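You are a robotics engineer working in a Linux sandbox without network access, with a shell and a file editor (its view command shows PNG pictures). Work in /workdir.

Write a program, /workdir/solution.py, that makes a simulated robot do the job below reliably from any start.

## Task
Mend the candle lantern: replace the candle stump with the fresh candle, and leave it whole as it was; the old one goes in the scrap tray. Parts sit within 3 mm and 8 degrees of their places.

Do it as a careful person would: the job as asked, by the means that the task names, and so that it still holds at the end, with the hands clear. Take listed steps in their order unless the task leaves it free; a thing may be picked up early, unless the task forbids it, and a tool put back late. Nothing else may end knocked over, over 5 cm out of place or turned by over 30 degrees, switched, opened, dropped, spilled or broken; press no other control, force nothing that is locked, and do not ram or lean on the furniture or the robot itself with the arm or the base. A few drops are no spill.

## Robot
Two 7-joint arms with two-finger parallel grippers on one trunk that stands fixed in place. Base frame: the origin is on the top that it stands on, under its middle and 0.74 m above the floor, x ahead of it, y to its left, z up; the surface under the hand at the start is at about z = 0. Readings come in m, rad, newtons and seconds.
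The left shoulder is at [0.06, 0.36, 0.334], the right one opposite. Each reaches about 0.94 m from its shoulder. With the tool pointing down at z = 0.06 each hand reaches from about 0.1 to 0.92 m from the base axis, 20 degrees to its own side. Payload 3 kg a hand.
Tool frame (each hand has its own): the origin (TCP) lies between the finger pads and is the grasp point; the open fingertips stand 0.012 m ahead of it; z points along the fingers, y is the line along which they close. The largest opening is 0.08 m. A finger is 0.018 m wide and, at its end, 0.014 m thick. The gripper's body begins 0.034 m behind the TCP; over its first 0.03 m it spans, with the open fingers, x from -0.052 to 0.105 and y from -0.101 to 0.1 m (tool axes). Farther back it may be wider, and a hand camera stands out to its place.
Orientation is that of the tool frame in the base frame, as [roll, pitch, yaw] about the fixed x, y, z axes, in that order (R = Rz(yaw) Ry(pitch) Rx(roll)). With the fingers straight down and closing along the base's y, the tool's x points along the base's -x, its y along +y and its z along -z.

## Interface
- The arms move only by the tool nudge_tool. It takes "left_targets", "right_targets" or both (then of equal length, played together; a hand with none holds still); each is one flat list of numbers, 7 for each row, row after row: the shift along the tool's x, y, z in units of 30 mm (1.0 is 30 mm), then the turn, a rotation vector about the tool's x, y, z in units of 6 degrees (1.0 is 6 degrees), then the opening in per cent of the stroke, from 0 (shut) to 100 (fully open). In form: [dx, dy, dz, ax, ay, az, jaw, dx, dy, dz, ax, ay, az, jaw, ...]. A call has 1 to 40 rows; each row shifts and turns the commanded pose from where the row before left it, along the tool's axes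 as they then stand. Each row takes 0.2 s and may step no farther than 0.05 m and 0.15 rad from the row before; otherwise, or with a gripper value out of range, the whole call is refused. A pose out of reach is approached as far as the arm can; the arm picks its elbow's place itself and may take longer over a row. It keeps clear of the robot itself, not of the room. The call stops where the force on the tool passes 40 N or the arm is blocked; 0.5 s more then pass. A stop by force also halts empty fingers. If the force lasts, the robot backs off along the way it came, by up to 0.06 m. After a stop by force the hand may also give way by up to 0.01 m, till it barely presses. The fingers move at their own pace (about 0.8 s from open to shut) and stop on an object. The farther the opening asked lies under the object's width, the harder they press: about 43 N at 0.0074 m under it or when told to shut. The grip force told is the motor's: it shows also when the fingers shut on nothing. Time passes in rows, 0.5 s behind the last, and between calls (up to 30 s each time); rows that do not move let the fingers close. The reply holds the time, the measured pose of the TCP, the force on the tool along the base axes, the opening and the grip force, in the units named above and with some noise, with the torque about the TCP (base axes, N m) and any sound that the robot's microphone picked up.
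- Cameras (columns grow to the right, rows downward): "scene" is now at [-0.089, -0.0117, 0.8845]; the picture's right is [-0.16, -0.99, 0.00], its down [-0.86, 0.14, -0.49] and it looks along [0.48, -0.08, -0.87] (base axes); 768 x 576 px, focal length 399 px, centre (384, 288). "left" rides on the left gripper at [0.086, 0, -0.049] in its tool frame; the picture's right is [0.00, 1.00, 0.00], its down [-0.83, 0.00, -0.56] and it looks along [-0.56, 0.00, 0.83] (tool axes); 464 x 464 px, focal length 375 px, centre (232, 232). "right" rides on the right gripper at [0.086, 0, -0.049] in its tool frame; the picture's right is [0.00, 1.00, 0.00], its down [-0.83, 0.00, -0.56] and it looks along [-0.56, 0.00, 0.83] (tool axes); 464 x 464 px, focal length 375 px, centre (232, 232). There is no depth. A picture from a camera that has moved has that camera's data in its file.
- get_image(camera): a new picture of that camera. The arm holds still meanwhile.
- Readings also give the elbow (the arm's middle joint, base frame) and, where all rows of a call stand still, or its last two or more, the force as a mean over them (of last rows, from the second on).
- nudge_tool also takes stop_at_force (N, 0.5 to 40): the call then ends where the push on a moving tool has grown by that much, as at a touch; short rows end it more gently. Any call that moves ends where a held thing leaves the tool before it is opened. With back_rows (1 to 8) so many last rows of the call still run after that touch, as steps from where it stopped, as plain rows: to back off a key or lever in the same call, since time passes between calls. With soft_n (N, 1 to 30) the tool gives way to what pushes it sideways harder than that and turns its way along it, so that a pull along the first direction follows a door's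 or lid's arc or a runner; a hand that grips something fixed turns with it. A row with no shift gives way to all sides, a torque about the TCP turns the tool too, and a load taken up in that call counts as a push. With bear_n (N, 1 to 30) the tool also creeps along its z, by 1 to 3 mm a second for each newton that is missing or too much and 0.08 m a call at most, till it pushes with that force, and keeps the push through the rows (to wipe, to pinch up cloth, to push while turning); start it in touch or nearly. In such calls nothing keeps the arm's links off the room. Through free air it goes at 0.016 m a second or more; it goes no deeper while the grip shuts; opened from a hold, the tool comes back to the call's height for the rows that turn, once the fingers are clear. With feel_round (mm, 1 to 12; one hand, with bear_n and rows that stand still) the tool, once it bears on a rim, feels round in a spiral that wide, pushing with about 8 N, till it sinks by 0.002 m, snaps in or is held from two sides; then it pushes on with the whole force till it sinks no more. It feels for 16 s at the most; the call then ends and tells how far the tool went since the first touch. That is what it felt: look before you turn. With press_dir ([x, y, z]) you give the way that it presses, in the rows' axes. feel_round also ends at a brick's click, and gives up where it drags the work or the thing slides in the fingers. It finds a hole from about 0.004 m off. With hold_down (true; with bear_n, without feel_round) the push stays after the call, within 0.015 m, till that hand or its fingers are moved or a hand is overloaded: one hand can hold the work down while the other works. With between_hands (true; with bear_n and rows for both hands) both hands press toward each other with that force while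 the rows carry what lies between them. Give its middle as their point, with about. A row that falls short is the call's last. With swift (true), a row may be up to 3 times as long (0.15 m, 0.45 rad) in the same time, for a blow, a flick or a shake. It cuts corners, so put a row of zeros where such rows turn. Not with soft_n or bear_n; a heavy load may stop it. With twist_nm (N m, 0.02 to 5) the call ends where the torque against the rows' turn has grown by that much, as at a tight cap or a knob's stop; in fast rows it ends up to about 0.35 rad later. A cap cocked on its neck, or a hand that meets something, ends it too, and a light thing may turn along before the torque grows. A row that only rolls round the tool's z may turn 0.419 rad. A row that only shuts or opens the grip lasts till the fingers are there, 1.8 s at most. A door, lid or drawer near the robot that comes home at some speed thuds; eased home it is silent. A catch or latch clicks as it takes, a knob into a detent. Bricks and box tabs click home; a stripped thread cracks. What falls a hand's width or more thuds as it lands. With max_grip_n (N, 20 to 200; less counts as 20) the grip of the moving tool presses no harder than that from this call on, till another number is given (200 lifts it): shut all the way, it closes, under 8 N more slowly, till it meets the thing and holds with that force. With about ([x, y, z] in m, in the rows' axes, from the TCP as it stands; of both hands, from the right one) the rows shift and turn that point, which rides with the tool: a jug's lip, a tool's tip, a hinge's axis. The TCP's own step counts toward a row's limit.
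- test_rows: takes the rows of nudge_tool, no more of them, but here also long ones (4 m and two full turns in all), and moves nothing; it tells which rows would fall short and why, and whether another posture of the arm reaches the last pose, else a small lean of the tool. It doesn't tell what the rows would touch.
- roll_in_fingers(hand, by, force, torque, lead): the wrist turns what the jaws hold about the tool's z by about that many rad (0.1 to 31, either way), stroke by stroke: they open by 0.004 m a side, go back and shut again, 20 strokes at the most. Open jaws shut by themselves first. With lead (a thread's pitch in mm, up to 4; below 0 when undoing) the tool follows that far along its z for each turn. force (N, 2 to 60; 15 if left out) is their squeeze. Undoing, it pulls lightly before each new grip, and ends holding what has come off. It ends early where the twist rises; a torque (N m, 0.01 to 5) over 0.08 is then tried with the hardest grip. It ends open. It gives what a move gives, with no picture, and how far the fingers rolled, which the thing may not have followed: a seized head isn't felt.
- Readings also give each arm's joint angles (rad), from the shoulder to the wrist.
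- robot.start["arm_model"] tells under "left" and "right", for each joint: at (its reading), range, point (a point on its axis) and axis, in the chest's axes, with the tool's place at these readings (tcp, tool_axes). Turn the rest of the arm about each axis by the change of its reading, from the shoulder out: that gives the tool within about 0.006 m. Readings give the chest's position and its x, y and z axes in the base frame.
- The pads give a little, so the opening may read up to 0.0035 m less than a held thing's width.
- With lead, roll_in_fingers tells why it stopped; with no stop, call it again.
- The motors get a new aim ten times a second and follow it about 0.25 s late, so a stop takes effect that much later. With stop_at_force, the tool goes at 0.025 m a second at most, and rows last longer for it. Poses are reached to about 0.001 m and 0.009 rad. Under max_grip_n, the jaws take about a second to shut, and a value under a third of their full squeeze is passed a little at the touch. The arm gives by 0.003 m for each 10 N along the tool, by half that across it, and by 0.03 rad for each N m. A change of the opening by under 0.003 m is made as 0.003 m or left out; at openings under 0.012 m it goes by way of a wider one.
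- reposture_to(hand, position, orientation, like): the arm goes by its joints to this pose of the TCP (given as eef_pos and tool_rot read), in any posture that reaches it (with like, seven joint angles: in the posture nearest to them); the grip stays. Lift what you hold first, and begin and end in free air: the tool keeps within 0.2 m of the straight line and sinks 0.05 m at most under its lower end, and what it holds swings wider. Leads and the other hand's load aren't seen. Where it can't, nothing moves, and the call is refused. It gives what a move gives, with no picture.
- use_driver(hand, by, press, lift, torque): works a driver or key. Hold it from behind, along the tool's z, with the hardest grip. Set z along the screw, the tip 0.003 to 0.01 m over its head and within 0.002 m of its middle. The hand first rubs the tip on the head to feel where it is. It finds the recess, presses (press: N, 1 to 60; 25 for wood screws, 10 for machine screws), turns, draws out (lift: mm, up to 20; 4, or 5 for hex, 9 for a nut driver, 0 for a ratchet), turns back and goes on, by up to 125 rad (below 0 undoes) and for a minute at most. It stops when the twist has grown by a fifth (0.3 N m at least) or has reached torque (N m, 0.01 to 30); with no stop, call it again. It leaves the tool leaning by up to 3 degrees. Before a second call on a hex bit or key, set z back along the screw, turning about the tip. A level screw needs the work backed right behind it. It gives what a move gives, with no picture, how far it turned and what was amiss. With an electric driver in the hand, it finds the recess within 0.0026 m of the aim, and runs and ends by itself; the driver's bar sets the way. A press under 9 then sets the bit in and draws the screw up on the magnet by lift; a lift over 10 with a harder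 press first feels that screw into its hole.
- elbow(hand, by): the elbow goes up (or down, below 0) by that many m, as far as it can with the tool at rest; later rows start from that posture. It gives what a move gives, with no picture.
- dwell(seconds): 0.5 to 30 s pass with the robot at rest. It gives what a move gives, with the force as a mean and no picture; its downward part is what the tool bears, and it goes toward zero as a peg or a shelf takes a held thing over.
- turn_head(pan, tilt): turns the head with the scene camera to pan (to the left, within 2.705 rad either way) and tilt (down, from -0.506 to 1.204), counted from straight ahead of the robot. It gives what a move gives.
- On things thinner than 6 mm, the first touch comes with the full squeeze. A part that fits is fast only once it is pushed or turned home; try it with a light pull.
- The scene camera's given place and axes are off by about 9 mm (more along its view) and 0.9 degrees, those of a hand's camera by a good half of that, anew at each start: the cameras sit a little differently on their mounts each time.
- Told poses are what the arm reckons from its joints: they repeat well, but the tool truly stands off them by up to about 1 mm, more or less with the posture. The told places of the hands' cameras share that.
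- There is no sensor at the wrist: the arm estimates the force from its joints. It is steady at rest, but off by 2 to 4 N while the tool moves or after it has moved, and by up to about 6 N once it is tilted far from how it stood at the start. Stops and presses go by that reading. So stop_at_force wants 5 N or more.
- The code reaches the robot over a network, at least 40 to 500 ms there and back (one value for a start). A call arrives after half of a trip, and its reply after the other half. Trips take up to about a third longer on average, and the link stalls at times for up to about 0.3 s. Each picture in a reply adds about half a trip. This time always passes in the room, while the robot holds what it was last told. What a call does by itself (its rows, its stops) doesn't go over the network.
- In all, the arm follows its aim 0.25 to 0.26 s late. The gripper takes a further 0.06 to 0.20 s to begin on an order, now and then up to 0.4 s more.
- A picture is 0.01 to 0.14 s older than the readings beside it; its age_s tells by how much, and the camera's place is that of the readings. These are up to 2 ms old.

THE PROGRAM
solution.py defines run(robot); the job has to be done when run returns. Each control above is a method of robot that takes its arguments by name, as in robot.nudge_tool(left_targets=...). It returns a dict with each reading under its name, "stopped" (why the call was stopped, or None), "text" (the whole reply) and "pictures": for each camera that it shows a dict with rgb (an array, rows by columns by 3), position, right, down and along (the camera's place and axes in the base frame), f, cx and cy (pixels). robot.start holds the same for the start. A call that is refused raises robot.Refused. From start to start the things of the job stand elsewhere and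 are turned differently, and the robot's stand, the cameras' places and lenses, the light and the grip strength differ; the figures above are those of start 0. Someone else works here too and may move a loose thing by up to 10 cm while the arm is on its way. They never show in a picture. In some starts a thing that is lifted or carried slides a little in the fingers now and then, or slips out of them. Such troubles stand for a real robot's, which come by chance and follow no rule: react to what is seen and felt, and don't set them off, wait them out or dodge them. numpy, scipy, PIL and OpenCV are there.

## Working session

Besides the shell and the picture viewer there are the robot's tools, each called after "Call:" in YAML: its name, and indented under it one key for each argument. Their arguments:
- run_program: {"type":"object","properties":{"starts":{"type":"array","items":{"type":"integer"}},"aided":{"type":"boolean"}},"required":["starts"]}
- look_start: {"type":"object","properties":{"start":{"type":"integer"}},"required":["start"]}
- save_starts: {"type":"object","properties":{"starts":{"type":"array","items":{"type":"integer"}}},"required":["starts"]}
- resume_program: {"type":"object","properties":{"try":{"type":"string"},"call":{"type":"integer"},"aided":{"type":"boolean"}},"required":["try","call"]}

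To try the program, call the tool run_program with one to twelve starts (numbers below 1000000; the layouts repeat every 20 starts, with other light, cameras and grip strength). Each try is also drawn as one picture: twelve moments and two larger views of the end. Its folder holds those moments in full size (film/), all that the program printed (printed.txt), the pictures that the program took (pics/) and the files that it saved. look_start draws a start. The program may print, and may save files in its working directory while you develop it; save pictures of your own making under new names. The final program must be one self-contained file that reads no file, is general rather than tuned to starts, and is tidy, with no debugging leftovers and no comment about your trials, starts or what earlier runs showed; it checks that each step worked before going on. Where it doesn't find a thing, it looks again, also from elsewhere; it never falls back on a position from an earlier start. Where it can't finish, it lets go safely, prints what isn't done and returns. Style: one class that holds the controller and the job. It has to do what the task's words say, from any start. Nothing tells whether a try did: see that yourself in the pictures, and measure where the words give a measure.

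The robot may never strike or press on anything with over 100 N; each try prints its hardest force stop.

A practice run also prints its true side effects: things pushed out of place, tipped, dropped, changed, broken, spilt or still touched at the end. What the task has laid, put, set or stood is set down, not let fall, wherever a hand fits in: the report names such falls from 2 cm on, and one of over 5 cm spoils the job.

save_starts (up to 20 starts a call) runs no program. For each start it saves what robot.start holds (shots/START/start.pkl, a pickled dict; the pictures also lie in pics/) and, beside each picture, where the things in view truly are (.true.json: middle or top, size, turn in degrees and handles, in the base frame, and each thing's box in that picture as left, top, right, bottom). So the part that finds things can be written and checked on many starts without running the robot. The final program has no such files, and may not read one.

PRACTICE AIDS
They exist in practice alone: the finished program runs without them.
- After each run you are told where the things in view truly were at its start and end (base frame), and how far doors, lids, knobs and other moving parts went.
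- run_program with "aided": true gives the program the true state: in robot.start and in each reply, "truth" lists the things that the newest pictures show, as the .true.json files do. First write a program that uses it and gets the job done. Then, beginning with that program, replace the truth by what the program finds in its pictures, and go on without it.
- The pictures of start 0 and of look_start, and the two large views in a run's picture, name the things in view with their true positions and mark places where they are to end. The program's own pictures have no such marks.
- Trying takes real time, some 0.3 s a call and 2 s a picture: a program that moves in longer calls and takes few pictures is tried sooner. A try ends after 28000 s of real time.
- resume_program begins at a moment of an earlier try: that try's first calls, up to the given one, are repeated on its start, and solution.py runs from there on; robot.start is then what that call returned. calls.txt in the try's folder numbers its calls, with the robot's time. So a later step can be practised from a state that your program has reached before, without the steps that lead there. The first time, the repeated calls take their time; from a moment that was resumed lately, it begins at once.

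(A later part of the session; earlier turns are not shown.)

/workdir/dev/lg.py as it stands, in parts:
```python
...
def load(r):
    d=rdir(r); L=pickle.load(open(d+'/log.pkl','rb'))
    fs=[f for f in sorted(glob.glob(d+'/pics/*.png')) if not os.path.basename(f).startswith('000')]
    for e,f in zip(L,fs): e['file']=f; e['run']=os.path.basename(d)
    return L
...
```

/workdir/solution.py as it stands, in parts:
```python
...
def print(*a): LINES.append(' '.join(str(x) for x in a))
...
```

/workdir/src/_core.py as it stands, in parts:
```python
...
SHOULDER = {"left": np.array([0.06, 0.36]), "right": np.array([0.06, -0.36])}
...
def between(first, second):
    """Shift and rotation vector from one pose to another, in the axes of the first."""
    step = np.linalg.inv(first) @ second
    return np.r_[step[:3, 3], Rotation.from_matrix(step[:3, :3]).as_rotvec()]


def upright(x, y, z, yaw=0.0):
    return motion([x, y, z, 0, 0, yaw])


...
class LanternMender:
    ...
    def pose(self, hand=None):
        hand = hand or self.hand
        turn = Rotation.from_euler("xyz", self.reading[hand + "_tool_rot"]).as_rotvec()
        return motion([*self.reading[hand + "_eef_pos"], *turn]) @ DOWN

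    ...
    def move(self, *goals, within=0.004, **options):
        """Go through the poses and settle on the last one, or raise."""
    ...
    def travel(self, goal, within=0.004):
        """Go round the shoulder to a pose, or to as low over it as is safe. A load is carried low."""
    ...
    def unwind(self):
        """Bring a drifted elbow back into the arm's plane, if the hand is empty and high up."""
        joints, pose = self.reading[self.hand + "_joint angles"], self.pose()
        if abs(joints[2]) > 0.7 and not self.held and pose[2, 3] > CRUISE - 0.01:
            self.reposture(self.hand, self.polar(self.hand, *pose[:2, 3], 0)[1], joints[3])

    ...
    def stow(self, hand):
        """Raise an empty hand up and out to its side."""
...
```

```bash
cd /workdir && awk '/== chimney -> foot/{p=1} p' runs/035_start202/dev.txt | cut -c1-200 | head -120
```

```text
== chimney -> foot call 172 t=336.1 real 152
   [180] ['look_round', 'find'] spot chimney True  [0.88] err [ 0.9 -0.  -0.5] yaw 6.9 tilt 0.0/0 z=0.319
   [181] !!! TRUE MOVE chimney [396. 352.  88.] -> [336. 392.  88.] yaw 0 tilt 0 0 hand [397.2 352.4 224.4] gap 0.0799
   [182] !!! TRUE MOVE chimney [336. 392.  88.] -> [315. 405.  88.] yaw 0 tilt 0 0 hand [397.2 352.5 224.3] gap 0.0799
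   [183] ['close_on', 'pick'] spot chimney True  [0.04, 0.88, 0.88, 0.7, 0.19, 0.88, 0.88, 0.88, 0.7, 100, 10] err [ 0.3  1.7 -0.5] yaw 6.9 tilt 0.0/0 z=0.224
Bringing the chimney to the foot: the chimney has moved by 0.098 m.
   [193] ['look_round', 'find'] spot chimney True  [0.76] err [ 1.6 -0.6 -0.5] yaw 6.9 tilt 0.0/0 z=0.320
   [195] ['look_round', 'find'] spot foot True  [0.88] err [ 1.6 -0.  -0.5] yaw 0.2 tilt 0.0/0 z=0.320
   [197] ['look_round', 'find'] spot chimney True  [0.73] err [ 1.3  0.9 -0.5] yaw 6.9 tilt 0.0/0 z=0.321
   [198] NOTE right hand out of reach, approached as far as the arm can row 7 (row 7: the arm is stretched; short by 0.018 m and 0.0 rad)
   [199] NOTE right hand out of reach, approached as far as the arm can row 1 (row 1: the arm is stretched; short by 0.015 m and 0.0 rad)
   [200] NOTE right hand out of reach, approached as far as the arm can row 1 (row 1: the arm is stretched; short by 0.012 m and 0.0 rad)
   [201] NOTE right hand out of reach, approached as far as the arm can row 1 (row 1: the arm is stretched; short by 0.01 m and 0.0 rad)
Bringing the chimney to the foot: the right hand fell 0.011 m short.
   [204] ['look_round', 'find'] spot chimney True  [0.76] err [ 1.5  0.5 -0.5] yaw 6.9 tilt 0.0/0 z=0.320
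   [206] ['look_round', 'find'] spot foot True  [0.88] err [ 1.5 -0.1 -0.5] yaw 0.2 tilt 0.0/0 z=0.321
   [208] ['look_round', 'find'] spot chimney True  [0.72] err [ 1.2  1.  -0.5] yaw 6.9 tilt 0.0/0 z=0.320
   [209] NOTE right hand out of reach, approached as far as the arm can row 8 (row 8: the arm is stretched; short by 0.017 m and 0.105 rad)
   [210] NOTE right hand out of reach, approached as far as the arm can row 1 (row 1: the arm is stretched; short by 0.014 m and 0.087 rad)
   [211] NOTE right hand out of reach, approached as far as the arm can row 1 (row 1: the arm is stretched; short by 0.012 m and 0.07 rad)
   [212] NOTE right hand out of reach, approached as far as the arm can row 1 (row 1: the arm is stretched; short by 0.01 m and 0.052 rad)
Bringing the chimney to the foot: the right hand fell 0.012 m short.
   [215] ['look_round', 'find'] spot chimney True  [0.71] err [ 1.9 -0.6 -0.5] yaw 6.9 tilt 0.0/0 z=0.320
   [217] ['look_round', 'find'] spot foot True  [0.87] err [ 1.3 -0.3 -0.5] yaw 0.2 tilt 0.0/0 z=0.320
   [219] ['look_round', 'find'] spot chimney True  [0.74] err [ 1.7 -0.5 -0.5] yaw 6.9 tilt 0.0/0 z=0.319
   [220] NOTE right hand out of reach, approached as far as the arm can row 9 (row 9: the arm is stretched; short by 0.015 m and 0.105 rad)
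   [221] NOTE right hand out of reach, approached as far as the arm can row 1 (row 1: the arm is stretched; short by 0.012 m and 0.087 rad)
   [222] NOTE right hand out of reach, approached as far as the arm can row 1 (row 1: the arm is stretched; short by 0.01 m and 0.07 rad)
   [223] NOTE right hand out of reach, approached as far as the arm can row 1 (row 1: the arm is stretched; short by 0.008 m and 0.035 rad)
Bringing the chimney to the foot: the right hand fell 0.010 m short.
   [226] ['look_round', 'find'] spot chimney True  [0.69] err [ 1.4 -0.1 -0.5] yaw 6.9 tilt 0.0/0 z=0.320
   [228] ['look_round', 'find'] spot foot True  [0.88] err [ 1.7 -0.2 -0.5] yaw 0.2 tilt 0.0/0 z=0.319
   [230] ['look_round', 'find'] spot chimney True  [0.7] err [ 1.5  0.  -0.5] yaw 6.9 tilt 0.0/0 z=0.320
   [231] NOTE right hand out of reach, approached as far as the arm can row 14 (row 14: the arm is stretched; short by 0.009 m and 0.105 rad)
   [232] NOTE right hand out of reach, approached as far as the arm can row 2 (row 2: the arm is stretched; short by 0.01 m and 0.122 rad)
   [233] NOTE right hand out of reach, approached as far as the arm can row 1 (row 1: the arm is stretched; short by 0.008 m and 0.087 rad)
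   [234] NOTE right hand out of reach, approached as far as the arm can row 1 (row 1: the arm is stretched; short by 0.007 m and 0.07 rad)
Bringing the chimney to the foot: the right hand fell 0.009 m short.
   [237] ['look_round', 'find'] spot chimney True  [0.7] err [ 1.5  0.1 -0.5] yaw 6.9 tilt 0.0/0 z=0.320
   [239] ['look_round', 'find'] spot foot True  [0.87] err [ 1.3 -0.3 -0.5] yaw 0.2 tilt 0.0/0 z=0.321
   [241] ['look_round', 'find'] spot chimney True  [0.7] err [ 1.5  0.  -0.5] yaw 6.9 tilt 0.0/0 z=0.320
   [242] NOTE right hand out of reach, approached as far as the arm can row 15 (row 15: the arm is stretched; short by 0.008 m and 0.105 rad)
   [243] NOTE right hand out of reach, approached as far as the arm can row 2 (row 2: the arm is stretched; short by 0.01 m and 0.105 rad)
   [244] NOTE right hand out of reach, approached as far as the arm can row 1 (row 1: the arm is stretched; short by 0.008 m and 0.07 rad)
   [245] NOTE right hand out of reach, approached as far as the arm can row 1 (row 1: the arm is stretched; short by 0.008 m and 0.07 rad)
Bringing the chimney to the foot: the right hand fell 0.011 m short.
   [248] ['look_round', 'find'] spot chimney True  [0.74] err [ 1.2  0.8 -0.5] yaw 6.9 tilt 0.0/0 z=0.319
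   [250] ['look_round', 'find'] spot foot True  [0.87] err [ 1.3  0.  -0.5] yaw 0.2 tilt 0.0/0 z=0.320
   [252] ['look_round', 'find'] spot chimney True  [0.71] err [ 1.7 -0.3 -0.5] yaw 6.9 tilt 0.0/0 z=0.319
   [253] NOTE right hand out of reach, approached as far as the arm can row 7 (row 7: the arm is stretched; short by 0.017 m and 0.0 rad)
   [254] NOTE right hand out of reach, approached as far as the arm can row 1 (row 1: the arm is stretched; short by 0.014 m and 0.0 rad)
   [255] NOTE right hand out of reach, approached as far as the arm can row 1 (row 1: the arm is stretched; short by 0.011 m and 0.0 rad)
   [256] NOTE right hand out of reach, approached as far as the arm can row 1 (row 1: the arm is stretched; short by 0.009 m and 0.0 rad)
Bringing the chimney to the foot: the right hand fell 0.009 m short.
   [259] ['look_round', 'find'] spot chimney True  [0.72] err [ 1.7 -0.3 -0.5] yaw 6.9 tilt 0.0/0 z=0.319
   [261] ['look_round', 'find'] spot foot True  [0.87] err [ 1.5 -0.1 -0.5] yaw 0.2 tilt 0.0/0 z=0.320
   [263] ['look_round', 'find'] spot chimney True  [0.69] err [ 1.5  0.  -0.5] yaw 6.9 tilt 0.0/0 z=0.320
   [264] NOTE right hand out of reach, approached as far as the arm can row 8 (row 8: the arm is stretched; short by 0.017 m and 0.105 rad)
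   [265] NOTE right hand out of reach, approached as far as the arm can row 1 (row 1: the arm is stretched; short by 0.013 m and 0.087 rad)
   [266] NOTE right hand out of reach, approached as far as the arm can row 1 (row 1: the arm is stretched; short by 0.012 m and 0.07 rad)
   [267] NOTE right hand out of reach, approached as far as the arm can row 1 (row 1: the arm is stretched; short by 0.01 m and 0.052 rad)
Bringing the chimney to the foot: the right hand fell 0.011 m short.
   [270] ['look_round', 'find'] spot chimney True  [0.68] err [ 1.8  0.1 -0.5] yaw 6.9 tilt 0.0/0 z=0.320
   [272] ['look_round', 'find'] spot foot True  [0.87] err [ 1.5 -0.4 -0.5] yaw 0.2 tilt 0.0/0 z=0.320
   [274] ['look_round', 'find'] spot chimney True  [0.71] err [ 1.7 -0.2 -0.5] yaw 6.9 tilt 0.0/0 z=0.320
   [275] NOTE right hand out of reach, approached as far as the arm can row 9 (row 9: the arm is stretched; short by 0.015 m and 0.105 rad)
   [276] NOTE right hand out of reach, approached as far as the arm can row 1 (row 1: the arm is stretched; short by 0.012 m and 0.087 rad)
   [277] NOTE right hand out of reach, approached as far as the arm can row 1 (row 1: the arm is stretched; short by 0.01 m and 0.07 rad)
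   [278] NOTE right hand out of reach, approached as far as the arm can row 1 (row 1: the arm is stretched; short by 0.009 m and 0.052 rad)
Bringing the chimney to the foot: the right hand fell 0.010 m short.
   [281] ['look_round', 'find'] spot chimney True  [0.71] err [ 1.5  0.3 -0.5] yaw 6.9 tilt 0.0/0 z=0.319
   [283] ['look_round', 'find'] spot foot True  [0.87] err [ 1.3 -0.2 -0.5] yaw 0.2 tilt 0.0/0 z=0.320
   [285] ['look_round', 'find'] spot chimney True  [0.73] err [ 1.2  1.  -0.5] yaw 6.9 tilt 0.0/0 z=0.320
   [286] NOTE right hand out of reach, approached as far as the arm can row 14 (row 14: the arm is stretched; short by 0.009 m and 0.105 rad)
   [287] NOTE right hand out of reach, approached as far as the arm can row 1 (row 1: the arm is stretched; short by 0.005 m and 0.052 rad)
   [288] NOTE right hand out of reach, approached as far as the arm can row 1 (row 1: the arm is stretched; short by 0.004 m and 0.035 rad)
   [289] NOTE right hand out of reach, approached as far as the arm can row 1 (row 1: the arm is stretched; short by 0.004 m and 0.035 rad)
Bringing the chimney to the foot: the right hand fell 0.014 m short.
   [292] ['look_round', 'find'] spot chimney True  [0.68] err [ 1.7  0.1 -0.5] yaw 6.9 tilt 0.0/0 z=0.319
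   [294] ['look_round', 'find'] spot foot True  [0.87] err [ 1.5 -0.2 -0.5] yaw 0.2 tilt 0.0/0 z=0.320
   [296] ['look_round', 'find'] spot chimney True  [0.69] err [ 1.6 -0.3 -0.5] yaw 6.9 tilt 0.0/0 z=0.320
   [297] NOTE right hand out of reach, approached as far as the arm can row 15 (row 15: the arm is stretched; short by 0.005 m and 0.052 rad)
   [298] NOTE right hand out of reach, approached as far as the arm can row 2 (row 2: the arm is stretched; short by 0.008 m and 0.07 rad)
   [299] NOTE right hand out of reach, approached as far as the arm can row 1 (row 1: the arm is stretched; short by 0.005 m and 0.035 rad)
   [300] NOTE right hand out of reach, approached as far as the arm can row 1 (row 1: the arm is stretched; short by 0.005 m and 0.035 rad)
Bringing the chimney to the foot: the right hand fell 0.006 m short.
   [303] ['look_round', 'find'] spot chimney True  [0.69] err [ 1.7 -0.1 -0.5] yaw 6.9 tilt 0.0/0 z=0.321
   [305] ['look_round', 'find'] spot foot True  [0.88] err [ 1.5  0.  -0.5] yaw 0.2 tilt 0.0/0 z=0.320
   [307] ['look_round', 'find'] spot chimney True  [0.79] err [ 1.5  0.8 -0.5] yaw 6.9 tilt 0.0/0 z=0.320
   [308] NOTE right hand out of reach, approached as far as the arm can row 7 (row 7: the arm is stretched; short by 0.019 m and 0.0 rad)
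   [309] NOTE right hand out of reach, approached as far as the arm can row 1 (row 1: the arm is stretched; short by 0.016 m and 0.0 rad)
   [310] NOTE right hand out of reach, approached as far as the arm can row 1 (row 1: the arm is stretched; short by 0.013 m and 0.0 rad)
   [311] NOTE right hand out of reach, approached as far as the arm can row 1 (row 1: the arm is stretched; short by 0.011 m and 0.0 rad)
Bringing the chimney to the foot: the right hand fell 0.012 m short.
   [314] ['look_round', 'find'] spot chimney True  [0.71] err [ 1.5  0.1 -0.5] yaw 6.9 tilt 0.0/0 z=0.320
   [316] ['look_round', 'find'] spot foot True  [0.87] err [ 1.5 -0.4 -0.5] yaw 0.2 tilt 0.0/0 z=0.320
   [318] ['look_round', 'find'] spot chimney True  [0.7] err [ 1.8 -0.4 -0.5] yaw 6.9 tilt 0.0/0 z=0.319
   [319] NOTE right hand out of reach, approached as far as the arm can row 9 (row 9: the arm is stretched; short by 0.014 m and 0.105 rad)
   [320] NOTE right hand out of reach, approached as far as the arm can row 1 (row 1: the arm is stretched; short by 0.011 m and 0.07 rad)
   [321] NOTE right hand out of reach, approached as far as the arm can row 1 (row 1: the arm is stretched; short by 0.01 m and 0.07 rad)
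   [322] NOTE right hand out of reach, approached as far as the arm can row 1 (row 1: the arm is stretched; short by 0.009 m and 0.052 rad)
Bringing the chimney to the foot: the right hand fell 0.010 m short.
   [325] ['look_round', 'find'] spot chimney True  [0.71] err [ 1.3 -0.1 -0.5] yaw 6.9 tilt 0.0/0 z=0.321
   [327] ['look_round', 'find'] spot foot True  [0.87] err [ 1.5 -0.3 -0.5] yaw 0.2 tilt 0.0/0 z=0.320
   [329] ['look_round', 'find'] spot chimney True  [0.75] err [ 1.2  0.8 -0.5] yaw 6.9 tilt 0.0/0 z=0.320
   [330] NOTE right hand out of reach, approached as far as the arm can row 8 (row 8: the arm is stretched; short by 0.017 m and 0.105 rad)
   [331] NOTE right hand out of reach, approached as far as the arm can row 1 (row 1: the arm is stretched; short by 0.014 m and 0.087 rad)
   [332] NOTE right hand out of reach, approached as far as the arm can row 1 (row 1: the arm is stretched; short by 0.013 m and 0.087 rad)
   [333] NOTE right hand out of reach, approached as far as the arm can row 1 (row 1: the arm is stretched; short by 0.011 m and 0.07 rad)
Bringing the chimney to the foot: the right hand fell 0.013 m short.
   [336] ['look_round', 'find'] spot chimney True  [0.7] err [ 1.9 -0.2 -0.5] yaw 6.9 tilt 0.0/0 z=0.320
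   [338] ['look_round', 'find'] spot foot True  [0.87] err [ 1.5 -0.2 -0.5] yaw 0.2 tilt 0.0/0 z=0.321
   [340] ['look_round', 'find'] spot chimney True  [0.7] err [ 1.8 -0.3 -0.5] yaw 6.9 tilt 0.0/0 z=0.320
   [341] NOTE right hand out of reach, approached as far as the arm can row 14 (row 14: the arm is stretched; short by 0.005 m and 0.052 rad)
   [342] NOTE right hand out of reach, approached as far as the arm can row 1 (row 1: the arm is stretched; short by 0.003 m and 0.035 rad)
   [343] NOTE right hand out of reach, approached as far as the arm can row 1 (row 1: the arm is stretched; short by 0.003 m and 0.035 rad)
   [344] NOTE right hand out of reach, approached as far as the arm can row 1 (row 1: the arm is stretched; short by 0.007 m and 0.07 rad)
Bringing the chimney to the foot: the right hand fell 0.010 m short.
   [347] ['look_round', 'find'] spot chimney True  [0.68] err [ 1.5  0.  -0.5] yaw 6.9 tilt 0.0/0 z=0.320
   [349] ['look_round', 'find'] spot foot True  [0.87] err [ 1.4 -0.1 -0.5] yaw 0.2 tilt 0.0/0 z=0.320
```

```bash
cd /workdir && cat mkx.sh; cat src/x2.py; cat > src/x3.py <<'E'
def run(robot):
    import builtins
    m = LanternMender(robot); m.stow('right'); m.hand = 'left'
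    def go(p, tag):
        try: m.move(p, within=0.001); ok = 'ok'
        except RuntimeError as e: ok = str(e)
        miss = between(p, m.pose())
        builtins.print(tag, ok, (miss[:3] * 1000).round(1), np.degrees(miss[3:]).round(1), np.round(m.reading['left_joint angles'], 2), np.round(m.reading['left_elbow'], 2), [v[:70] for k, v in m.reading.items() if 'reach' in k or 'leant' in k])
    for bearing, twist in ((0.17, -0.75), (0.17, -2.0), (0.5, 0.5)):
        for r in (0.28, 0.26, 0.24, 0.22, 0.20):
            xy = SHOULDER['left'] + r * np.array([np.cos(bearing), np.sin(bearing)]); yaw = bearing + twist
            m.travel(upright(0.5, 0.36, 0.32, yaw), within=0.05); m.unwind()
            try: m.travel(upright(*xy, 0.32, yaw), within=0.1)
            except RuntimeError as e: builtins.print('travel', e)
            for z in (0.32, 0.225, 0.157, 0.1, 0.04, 0.32): go(upright(*xy, z, yaw), f'b{bearing} tw{twist} r{r} z{z}')
E
(cat src/_core.py src/x3.py) > solution.py
```

```text
#!/bin/sh
cd /workdir; ./mk.sh >/dev/null; (cat solution.py; echo "$3"; sed "s/RUN/$1/; s/CALL/$2/" src/x2.py) > /tmp/s.py; mv /tmp/s.py solution.py
import pickle
def run(robot):
    d = Dev(robot)
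    LL = pickle.load(open('/workdir/runs/RUN/log.pkl','rb'))
    e = [e for e in LL if e['n'] == CALL][0]
    d.at, d.on, d.held, d.grasp, d.mount, d.hand = e['at'], e['on'], e['held'], e['grasp'], e['mount'], e['hand']
    d.jaw = 0.0; d.handled = {'cap','chimney','stump','candle'}
    d.spin = 0
    np.set_printoptions(precision=2)
    try:
        view = d.look(); d.spot_held(view); d.spot(view, 'foot', 0.01)
        spin = upright(0, 0, 0, np.round(wrap(yaw_of(d.at['candle']) - yaw_of(d.at['foot'])) / (np.pi / 2)) * np.pi / 2)
        def stance(above, x=0, y=0, yaw=0): return d.hand_at(d.seat('candle') @ spin, above) @ upright(x / 1000, y / 1000, 0, np.radians(yaw))
        for x, y, yaw in PATH:
            d.move(stance(0.007, x, y, yaw), step=0.004, within=0.0004, stop_at_force=14)
            a = between(stance(0), d.pose())
            d.follow([stance(0.0028, x, y, yaw)], step=0.001, stop_at_force=10.01)
            b = between(stance(0), d.pose())
            print('P', (x, y, yaw), a[:2] * 1000, b[:3] * 1000, np.degrees(b[3:]), 'FREE' if b[2] < 0.0039 else '')
            d.lift_to(stance(0.007)[2, 3], within=0.002)
        print(d.reading['truth'])
    except BaseException: print(traceback.format_exc())
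    open('dev.txt', 'w').write('\n'.join(LINES) + '\n')
```

Call:
run_program:
  starts: [215]
  aided: true

```text
start 215: the program ran to its end; ended at 262 s after 150 calls; force stops 0; side effects: none; picture: runs/036_start215/film.png
truly, at the start (base frame, m): lantern foot middle [0.31, -0.167, 0.013], turned -25.0 degrees; fresh candle middle [0.109, 0.17, 0.032], turned 75.0 degrees; glass chimney middle [0.31, -0.167, 0.104], turned -25.0 degrees; smoke cap middle [0.31, -0.167, 0.209], turned -25.0 degrees; candle stump middle [0.31, -0.167, 0.045], turned -25.0 degrees; leaflet middle [0.565, -0.234, 0.133], turned -83.0 degrees; scrap tray middle [0.26, -0.41, 0.013], turned -90.0 degrees
truly, at the end (base frame, m): lantern foot middle [0.31, -0.167, 0.013], turned -25.0 degrees; fresh candle middle [0.109, 0.17, 0.032], turned 75.0 degrees; glass chimney middle [0.31, -0.167, 0.104], turned -25.0 degrees; smoke cap middle [0.31, -0.167, 0.209], turned -25.0 degrees; candle stump middle [0.31, -0.167, 0.045], turned -25.0 degrees
 would meet the robot's body; short by 0.015 m an"]
b0.5 tw0.5 r0.24 z0.32 ok [-0.4 -0.2  0.3] [-0.1 -0.1 -0.2] [ 0.46 -1.47 -0.74  2.86 -0.74  1.67  1.27] [-0.19  0.55  0.43] []
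b0.5 tw0.5 r0.22 z0.32 ok [ 0.6  0.2 -0.4] [0.  0.3 0.1] [-0.28 -1.19 -0.2   2.96 -0.18  1.37  0.68] [-0.2   0.3   0.53] []
b0.5 tw0.5 r0.22 z0.225 the left hand fell 0.015 m short [ 3.  -1.5 14.3] [0.6 0.5 0.1] [ 0.47 -1.71 -1.03  3.03 -1.04  1.78  1.38] [-0.19  0.57  0.33] ['row 1 (row 1: joint 2, 4 at its end (1 is at the shoulder); short by 0']
b0.5 tw0.5 r0.22 z0.157 the left hand fell 0.080 m short [ 4.4 -2.  79.4] [0.6 0.5 0.1] [ 0.47 -1.72 -1.05  3.03 -1.06  1.78  1.38] [-0.19  0.57  0.33] ['row 1 (row 1: joint 2, 4 at its end (1 is at the shoulder); short by 0']
b0.5 tw0.5 r0.22 z0.1 the left hand fell 0.133 m short [  4.4  -2.1 133.3] [0.7 0.5 0.1] [ 0.48 -1.72 -1.06  3.04 -1.07  1.79  1.38] [-0.19  0.57  0.33] ['row 1 (row 1: joint 2, 4 at its end (1 is at the shoulder); short by 0']
b0.5 tw0.5 r0.22 z0.04 the left hand fell 0.190 m short [  5.6  -2.9 190.2] [0.7 0.5 0.1] [ 0.47 -1.72 -1.08  3.04 -1.09  1.78  1.38] [-0.19  0.57  0.33] ['row 1 (row 1: joint 2, 4 at its end (1 is at the shoulder); short by 0']
b0.5 tw0.5 r0.22 z0.32 ok [ 0.6 -0.3  0.4] [-0.1  0.3 -0. ] [ 0.43 -1.53 -0.7   2.9  -0.7   1.71  1.27] [-0.2   0.54  0.41] []
b0.5 tw0.5 r0.2 z0.32 ok [-0.4 -0.5  0. ] [ 0.1 -0.3  0. ] [-0.28 -1.31 -0.19  3.   -0.19  1.44  0.7 ] [-0.22  0.3   0.49] []
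b0.5 tw0.5 r0.2 z0.225 the left hand fell 0.048 m short [ 0.7 -0.2 47.7] [0.1 0.3 0.2] [ 0.42 -1.72 -0.83  3.03 -0.84  1.8   1.34] [-0.21  0.55  0.34] ['row 4 (row 4: joint 2, 4 at its end (1 is at the shoulder); short by 0']
b0.5 tw0.5 r0.2 z0.157 the left hand fell 0.113 m short [  1.8  -0.9 113.4] [0.1 0.3 0.2] [ 0.41 -1.72 -0.84  3.03 -0.85  1.79  1.34] [-0.21  0.55  0.34] ['row 1 (row 1: joint 2, 4 at its end (1 is at the shoulder); short by 0']
b0.5 tw0.5 r0.2 z0.1 the left hand fell 0.169 m short [  2.3  -1.5 168.8] [0.2 0.3 0.2] [ 0.42 -1.73 -0.86  3.04 -0.87  1.8   1.35] [-0.21  0.55  0.34] ['row 1 (row 1: joint 2, 4 at its end (1 is at the shoulder); short by 0']
b0.5 tw0.5 r0.2 z0.04 the left hand fell 0.227 m short [  3.6  -2.2 226.6] [0.6 0.4 0.2] [ 0.43 -1.71 -0.87  3.03 -0.87  1.79  1.35] [-0.2   0.55  0.34] ['row 1 (row 1: joint 2, 4 at its end (1 is at the shoulder); short by 0']
b0.5 tw0.5 r0.2 z0.32 ok [-0.   0.2  0.4] [0.2 0.2 0.2] [ 0.31 -1.53 -0.61  2.95 -0.61  1.7   1.2 ] [-0.22  0.5   0.41] []
```

```bash
cd /workdir && cut -c1-215 runs/036_start215/printed.txt | grep -v "z0.32 ok"; python3 -c "
import pickle;s=pickle.load(open('shots/0/start.pkl','rb'));import pprint;pprint.pprint(s['arm_model']['left'],width=200,compact=True)"
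```

```text
b0.17 tw-0.75 r0.28 z0.225 ok [-0.6 -0.3 -0.4] [0.  0.  0.1] [ 0.21 -0.79 -0.47  3.01 -0.42  0.91 -0.44] [-0.1   0.43  0.61] []
b0.17 tw-0.75 r0.28 z0.157 ok [ 0.3 -0.1 -0.2] [-0.1  0.  -0.4] [ 0.55 -0.7  -0.99  3.03 -0.88  0.76 -0.17] [-0.05  0.51  0.61] []
b0.17 tw-0.75 r0.28 z0.1 ok [ 0.7 -0.2  0.1] [-0.1  0.  -0.2] [ 0.7  -0.32 -1.15  3.03 -0.89  0.38 -0.17] [0.05 0.46 0.64] []
b0.17 tw-0.75 r0.28 z0.04 the left hand fell 0.058 m short [ 0.1  0.1 57.5] [-0.1  0.1  0.3] [ 0.71 -0.3  -1.16  3.03 -0.88  0.36 -0.17] [0.06 0.46 0.64] ["row 1 (row 1: the arm would meet the robot's body; short by
b0.17 tw-0.75 r0.26 z0.225 ok [ 0.1 -0.5  0.1] [-0.2  0.3  0.3] [ 0.45 -1.03 -0.77  3.03 -0.73  1.12 -0.21] [-0.13  0.52  0.55] []
b0.17 tw-0.75 r0.26 z0.157 the left hand fell 0.038 m short [-0.1 -0.1 37.5] [ 0.2  0.2 -0.3] [ 0.67 -1.2  -1.1   3.03 -1.07  1.26 -0.02] [-0.12  0.59  0.48] ["row 3 (row 3: the arm would meet the robot's body; shor
b0.17 tw-0.75 r0.26 z0.1 the left hand fell 0.094 m short [-0.2 -0.1 94.4] [ 0.2  0.2 -0.3] [ 0.67 -1.2  -1.1   3.03 -1.07  1.26 -0.02] [-0.12  0.59  0.48] ["row 1 (row 1: the arm would meet the robot's body; short 
b0.17 tw-0.75 r0.26 z0.04 the left hand fell 0.154 m short [-2.000e-01 -1.000e-01  1.544e+02] [ 0.2  0.2 -0.3] [ 0.67 -1.2  -1.1   3.03 -1.07  1.26 -0.02] [-0.12  0.59  0.48] ["row 1 (row 1: the arm would meet the r
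b0.17 tw-0.75 r0.24 z0.225 ok [ 0.4 -0.3  0. ] [ 0.1 -0.1 -0.1] [ 0.73 -1.53 -1.06  3.04 -1.06  1.58  0.06] [-0.13  0.62  0.39] []
b0.17 tw-0.75 r0.24 z0.157 the left hand fell 0.065 m short [ 0.1 -0.6 65.3] [ 0.2 -0.  -0.1] [ 0.75 -1.56 -1.08  3.04 -1.09  1.61  0.07] [-0.12  0.63  0.38] ["row 1 (row 1: the arm would meet the robot's body; shor
b0.17 tw-0.75 r0.24 z0.1 the left hand fell 0.122 m short [-1.000e-01 -2.000e-01  1.223e+02] [ 0.2 -0.  -0.1] [ 0.75 -1.56 -1.08  3.04 -1.09  1.61  0.07] [-0.12  0.63  0.38] ["row 1 (row 1: the arm would meet the ro
b0.17 tw-0.75 r0.24 z0.04 the left hand fell 0.182 m short [-1.000e-01 -2.000e-01  1.823e+02] [ 0.2 -0.  -0.1] [ 0.75 -1.56 -1.08  3.04 -1.09  1.61  0.07] [-0.12  0.63  0.38] ["row 1 (row 1: the arm would meet the r
b0.17 tw-0.75 r0.22 z0.225 the left hand fell 0.033 m short [ 0.2 -0.1 32.8] [ 0.1 -0.1  0. ] [ 0.7  -1.59 -0.89  3.04 -0.9   1.66  0.03] [-0.14  0.61  0.38] ["row 5 (row 5: the arm would meet the robot's body; shor
b0.17 tw-0.75 r0.22 z0.157 the left hand fell 0.101 m short [  0.   -0.3 100.8] [ 0.2 -0.1  0. ] [ 0.7  -1.59 -0.89  3.04 -0.9   1.66  0.03] [-0.14  0.61  0.38] ["row 1 (row 1: the arm would meet the robot's body; s
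b0.17 tw-0.75 r0.22 z0.1 the left hand fell 0.158 m short [  0.   -0.3 157.8] [ 0.2 -0.1  0. ] [ 0.7  -1.59 -0.89  3.04 -0.9   1.66  0.03] [-0.14  0.61  0.38] ["row 1 (row 1: the arm would meet the robot's body; sho
b0.17 tw-0.75 r0.22 z0.04 the left hand fell 0.218 m short [  0.   -0.3 217.8] [ 0.2 -0.1  0. ] [ 0.7  -1.59 -0.89  3.04 -0.9   1.66  0.03] [-0.14  0.61  0.38] ["row 1 (row 1: the arm would meet the robot's body; sh
b0.17 tw-0.75 r0.2 z0.225 the left hand fell 0.065 m short [ 0.6 -0.  64.6] [0.3 0.1 0.3] [ 0.54 -1.52 -0.64  3.03 -0.64  1.61 -0.1 ] [-0.18  0.56  0.42] ["row 3 (row 3: the arm would meet the robot's body; short by
b0.17 tw-0.75 r0.2 z0.157 the left hand fell 0.133 m short [  0.4   0.  132.5] [0.3 0.1 0.3] [ 0.54 -1.52 -0.64  3.03 -0.64  1.61 -0.1 ] [-0.18  0.56  0.42] ["row 1 (row 1: the arm would meet the robot's body; short
b0.17 tw-0.75 r0.2 z0.1 the left hand fell 0.190 m short [  0.4   0.  189.6] [0.3 0.1 0.3] [ 0.54 -1.52 -0.64  3.03 -0.64  1.61 -0.1 ] [-0.18  0.56  0.42] ["row 1 (row 1: the arm would meet the robot's body; short b
b0.17 tw-0.75 r0.2 z0.04 the left hand fell 0.250 m short [  0.4   0.  249.6] [0.3 0.1 0.3] [ 0.54 -1.52 -0.64  3.03 -0.64  1.61 -0.1 ] [-0.18  0.56  0.42] ["row 1 (row 1: the arm would meet the robot's body; short 
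b0.17 tw-2.0 r0.28 z0.225 ok [-0.2 -0.3 -0.1] [ 0.3 -0.1  0.1] [-0.07 -0.74 -0.13  3.03 -0.11  0.85 -1.92] [-0.09  0.36  0.62] []
b0.17 tw-2.0 r0.28 z0.157 ok [0.1 0.6 0.3] [ 0.3 -0.1 -0. ] [ 0.54 -0.7  -0.98  3.03 -0.88  0.75 -1.42] [-0.05  0.5   0.61] []
b0.17 tw-2.0 r0.28 z0.1 ok [-0.2  0.2 -0.3] [-0.2 -0.1  0.1] [ 0.7  -0.32 -1.15  3.03 -0.88  0.38 -1.42] [0.06 0.46 0.64] []
b0.17 tw-2.0 r0.28 z0.04 the left hand fell 0.051 m short [ 0.  -0.7 51.1] [-0.2 -0.1  0.2] [ 0.74 -0.26 -1.19  3.03 -0.86  0.32 -1.43] [0.08 0.45 0.65] ["row 1 (row 1: the arm would meet the robot's body; short by 
b0.17 tw-2.0 r0.26 z0.225 ok [ 0.  -0.6 -0.7] [-0.2 -0.1 -0. ] [ 0.45 -1.03 -0.77  3.03 -0.73  1.12 -1.47] [-0.13  0.52  0.55] []
b0.17 tw-2.0 r0.26 z0.157 the left hand fell 0.036 m short [ 0.1 -0.  36. ] [-0.2  0.1 -0.1] [ 0.66 -1.19 -1.1   3.03 -1.06  1.24 -1.27] [-0.12  0.59  0.49] ["row 3 (row 3: the arm would meet the robot's body; short
b0.17 tw-2.0 r0.26 z0.1 the left hand fell 0.093 m short [ 0.1 -0.1 92.9] [-0.2  0.2 -0.1] [ 0.66 -1.19 -1.1   3.03 -1.06  1.24 -1.27] [-0.12  0.59  0.49] ["row 1 (row 1: the arm would meet the robot's body; short b
b0.17 tw-2.0 r0.26 z0.04 the left hand fell 0.153 m short [ 1.000e-01 -1.000e-01  1.529e+02] [-0.2  0.2 -0.1] [ 0.66 -1.19 -1.1   3.03 -1.06  1.24 -1.27] [-0.12  0.59  0.49] ["row 1 (row 1: the arm would meet the ro
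b0.17 tw-2.0 r0.24 z0.225 ok [-0.  -0.3 -0.2] [-0.3  0.2  0.3] [ 0.73 -1.51 -1.06  3.03 -1.05  1.57 -1.19] [-0.13  0.62  0.39] []
b0.17 tw-2.0 r0.24 z0.157 the left hand fell 0.066 m short [ 0.  -0.5 66. ] [-0.1  0.  -0.1] [ 0.75 -1.56 -1.08  3.03 -1.09  1.61 -1.18] [-0.12  0.63  0.38] ["row 1 (row 1: the arm would meet the robot's body; short
b0.17 tw-2.0 r0.24 z0.1 the left hand fell 0.123 m short [ -0.   -0.4 123.1] [-0.1  0.  -0.1] [ 0.75 -1.56 -1.08  3.03 -1.09  1.61 -1.18] [-0.12  0.63  0.38] ["row 1 (row 1: the arm would meet the robot's body; shor
b0.17 tw-2.0 r0.24 z0.04 the left hand fell 0.183 m short [ -0.   -0.4 183.1] [-0.1  0.  -0.1] [ 0.75 -1.56 -1.08  3.03 -1.09  1.61 -1.18] [-0.12  0.63  0.38] ["row 1 (row 1: the arm would meet the robot's body; sho
b0.17 tw-2.0 r0.22 z0.225 the left hand fell 0.041 m short [ 0.  -0.8 41.4] [ 0.  -0.1  0. ] [ 0.6  -1.49 -0.79  3.03 -0.79  1.56 -1.3 ] [-0.16  0.58  0.42] ["row 4 (row 4: the arm would meet the robot's body; short
b0.17 tw-2.0 r0.22 z0.157 the left hand fell 0.109 m short [  0.   -0.8 109.4] [-0.1 -0.1  0. ] [ 0.6  -1.48 -0.79  3.03 -0.79  1.56 -1.3 ] [-0.16  0.58  0.42] ["row 1 (row 1: the arm would meet the robot's body; sh
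b0.17 tw-2.0 r0.22 z0.1 the left hand fell 0.166 m short [  0.   -0.8 166.4] [-0.1 -0.1  0. ] [ 0.6  -1.48 -0.79  3.03 -0.79  1.56 -1.3 ] [-0.16  0.58  0.42] ["row 1 (row 1: the arm would meet the robot's body; shor
b0.17 tw-2.0 r0.22 z0.04 the left hand fell 0.226 m short [  0.   -0.8 226.4] [-0.1 -0.1  0. ] [ 0.6  -1.48 -0.79  3.03 -0.79  1.56 -1.3 ] [-0.16  0.58  0.42] ["row 1 (row 1: the arm would meet the robot's body; sho
b0.17 tw-2.0 r0.2 z0.225 the left hand fell 0.073 m short [-0.4 -0.1 72.5] [ 0.1 -0.3 -0. ] [ 0.39 -1.43 -0.52  3.03 -0.51  1.53 -1.49] [-0.2   0.51  0.45] ["row 2 (row 2: the arm would meet the robot's body; short 
b0.17 tw-2.0 r0.2 z0.157 the left hand fell 0.139 m short [ -0.7  -0.4 139.3] [ 0.  -0.1 -0.1] [ 0.4  -1.44 -0.53  3.03 -0.52  1.53 -1.48] [-0.2   0.52  0.45] ["row 1 (row 1: the arm would meet the robot's body; sho
b0.17 tw-2.0 r0.2 z0.1 the left hand fell 0.196 m short [ -0.7  -0.4 196.3] [ 0.  -0.2 -0.1] [ 0.4  -1.44 -0.53  3.03 -0.52  1.53 -1.48] [-0.2   0.52  0.45] ["row 1 (row 1: the arm would meet the robot's body; short
b0.17 tw-2.0 r0.2 z0.04 the left hand fell 0.256 m short [ -0.7  -0.4 256.3] [ 0.  -0.2 -0.1] [ 0.4  -1.44 -0.53  3.03 -0.52  1.53 -1.48] [-0.2   0.52  0.45] ["row 1 (row 1: the arm would meet the robot's body; shor
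b0.5 tw0.5 r0.28 z0.225 ok [ 0.7  0.6 -0.3] [0.  0.  0.1] [-0.22 -0.76 -0.35  3.02 -0.31  0.88  0.72] [-0.1   0.35  0.62] []
b0.5 tw0.5 r0.28 z0.157 ok [ 0.6  0.2 -0.4] [0.  0.  0.1] [ 0.22 -0.69 -0.98  3.03 -0.88  0.76  1.08] [-0.09  0.46  0.61] []
b0.5 tw0.5 r0.28 z0.1 ok [-0.  -0.2  0.2] [-0.1 -0.   0.1] [ 0.36 -0.32 -1.15  3.03 -0.9   0.38  1.09] [0.02 0.46 0.64] []
b0.5 tw0.5 r0.28 z0.04 the left hand fell 0.058 m short [ 0.  -0.1 57.8] [0.  0.  0.1] [ 0.38 -0.3  -1.16  3.03 -0.89  0.36  1.09] [0.03 0.45 0.64] ["row 1 (row 1: the arm would meet the robot's body; short by 0.013
b0.5 tw0.5 r0.26 z0.225 ok [-0.2  0.6  0.2] [-0.1 -0.   0.1] [ 0.13 -1.05 -0.79  3.03 -0.75  1.13  1.05] [-0.18  0.45  0.54] []
b0.5 tw0.5 r0.26 z0.157 the left hand fell 0.036 m short [-0.1 -0.2 36.4] [-0.  -0.   0.1] [ 0.34 -1.19 -1.1   3.03 -1.06  1.25  1.23] [-0.18  0.52  0.48] ["row 3 (row 3: the arm would meet the robot's body; short b
b0.5 tw0.5 r0.26 z0.1 the left hand fell 0.093 m short [-0.1 -0.2 93.4] [-0. -0.  0.] [ 0.34 -1.19 -1.1   3.03 -1.06  1.24  1.23] [-0.18  0.52  0.48] ["row 1 (row 1: the arm would meet the robot's body; short by 0.0
b0.5 tw0.5 r0.26 z0.04 the left hand fell 0.153 m short [-1.000e-01 -2.000e-01  1.534e+02] [-0. -0.  0.] [ 0.34 -1.19 -1.1   3.03 -1.06  1.24  1.23] [-0.18  0.52  0.48] ["row 1 (row 1: the arm would meet the robot's
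b0.5 tw0.5 r0.24 z0.225 ok [0.4 0.2 0. ] [-0.  -0.1  0.5] [ 0.4  -1.53 -1.06  3.03 -1.06  1.58  1.32] [-0.2   0.55  0.39] []
b0.5 tw0.5 r0.24 z0.157 the left hand fell 0.066 m short [ 0.2  0.  65.6] [ 0.1 -0.2  0.4] [ 0.42 -1.57 -1.09  3.03 -1.09  1.62  1.33] [-0.2   0.56  0.37] ["row 1 (row 1: the arm would meet the robot's body; short b
b0.5 tw0.5 r0.24 z0.1 the left hand fell 0.123 m short [1.000e-01 1.000e-01 1.226e+02] [ 0.1 -0.2  0.4] [ 0.42 -1.56 -1.09  3.03 -1.09  1.62  1.33] [-0.2   0.56  0.38] ["row 1 (row 1: the arm would meet the robot's 
b0.5 tw0.5 r0.24 z0.04 the left hand fell 0.183 m short [1.000e-01 1.000e-01 1.826e+02] [ 0.1 -0.2  0.4] [ 0.42 -1.56 -1.09  3.03 -1.09  1.62  1.33] [-0.2   0.56  0.37] ["row 1 (row 1: the arm would meet the robot's
b0.5 tw0.5 r0.22 z0.225 the left hand fell 0.015 m short [ 3.  -1.5 14.3] [0.6 0.5 0.1] [ 0.47 -1.71 -1.03  3.03 -1.04  1.78  1.38] [-0.19  0.57  0.33] ['row 1 (row 1: joint 2, 4 at its end (1 is at the shoulder); s
b0.5 tw0.5 r0.22 z0.157 the left hand fell 0.080 m short [ 4.4 -2.  79.4] [0.6 0.5 0.1] [ 0.47 -1.72 -1.05  3.03 -1.06  1.78  1.38] [-0.19  0.57  0.33] ['row 1 (row 1: joint 2, 4 at its end (1 is at the shoulder); s
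b0.5 tw0.5 r0.22 z0.1 the left hand fell 0.133 m short [  4.4  -2.1 133.3] [0.7 0.5 0.1] [ 0.48 -1.72 -1.06  3.04 -1.07  1.79  1.38] [-0.19  0.57  0.33] ['row 1 (row 1: joint 2, 4 at its end (1 is at the shoulder); 
b0.5 tw0.5 r0.22 z0.04 the left hand fell 0.190 m short [  5.6  -2.9 190.2] [0.7 0.5 0.1] [ 0.47 -1.72 -1.08  3.04 -1.09  1.78  1.38] [-0.19  0.57  0.33] ['row 1 (row 1: joint 2, 4 at its end (1 is at the shoulder);
b0.5 tw0.5 r0.2 z0.225 the left hand fell 0.048 m short [ 0.7 -0.2 47.7] [0.1 0.3 0.2] [ 0.42 -1.72 -0.83  3.03 -0.84  1.8   1.34] [-0.21  0.55  0.34] ['row 4 (row 4: joint 2, 4 at its end (1 is at the shoulder); sh
b0.5 tw0.5 r0.2 z0.157 the left hand fell 0.113 m short [  1.8  -0.9 113.4] [0.1 0.3 0.2] [ 0.41 -1.72 -0.84  3.03 -0.85  1.79  1.34] [-0.21  0.55  0.34] ['row 1 (row 1: joint 2, 4 at its end (1 is at the shoulder);
b0.5 tw0.5 r0.2 z0.1 the left hand fell 0.169 m short [  2.3  -1.5 168.8] [0.2 0.3 0.2] [ 0.42 -1.73 -0.86  3.04 -0.87  1.8   1.35] [-0.21  0.55  0.34] ['row 1 (row 1: joint 2, 4 at its end (1 is at the shoulder); s
b0.5 tw0.5 r0.2 z0.04 the left hand fell 0.227 m short [  3.6  -2.2 226.6] [0.6 0.4 0.2] [ 0.43 -1.71 -0.87  3.03 -0.87  1.79  1.35] [-0.2   0.55  0.34] ['row 1 (row 1: joint 2, 4 at its end (1 is at the shoulder); 
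{'at': [0.29583, -0.15725, 0.09425, 2.00381, 0.01414, 1.29277, 0.38275],
 'axis': [[0.0, 0.0, -1.0], [0.2915, 0.9566, 0.0], [0.1498, -0.0457, -0.9877], [0.3791, 0.9252, 0.0147], [-0.8917, 0.361, 0.273], [0.3756, 0.9268, 0.0012], [-0.0019, -0.0005, 1.0]],
 'point': [[0.06, 0.36, 0.0], [0.06, 0.36, 0.0], [0.0127, 0.3744, 0.3121], [0.088, 0.3434, 0.325], [0.4508, 0.1951, 0.2995], [0.4508, 0.1951, 0.2995], [0.5326, 0.1621, 0.1927]],
 'range': [[-2.86234, 2.86234], [-1.72788, 1.72788], [-2.86234, 2.86234], [0.10472, 3.03687], [-2.86234, 2.86234], [-0.57596, 3.12414], [-3.64774, 2.07694]],
 'slides': [False, False, False, False, False, False, False],
 'tcp': [0.5327, 0.1621, 0.0927],
 'tool_axes': [[-1.0, 0.0023, -0.0019], [0.0023, 1.0, 0.0005], [0.0019, 0.0005, -1.0]]}
```

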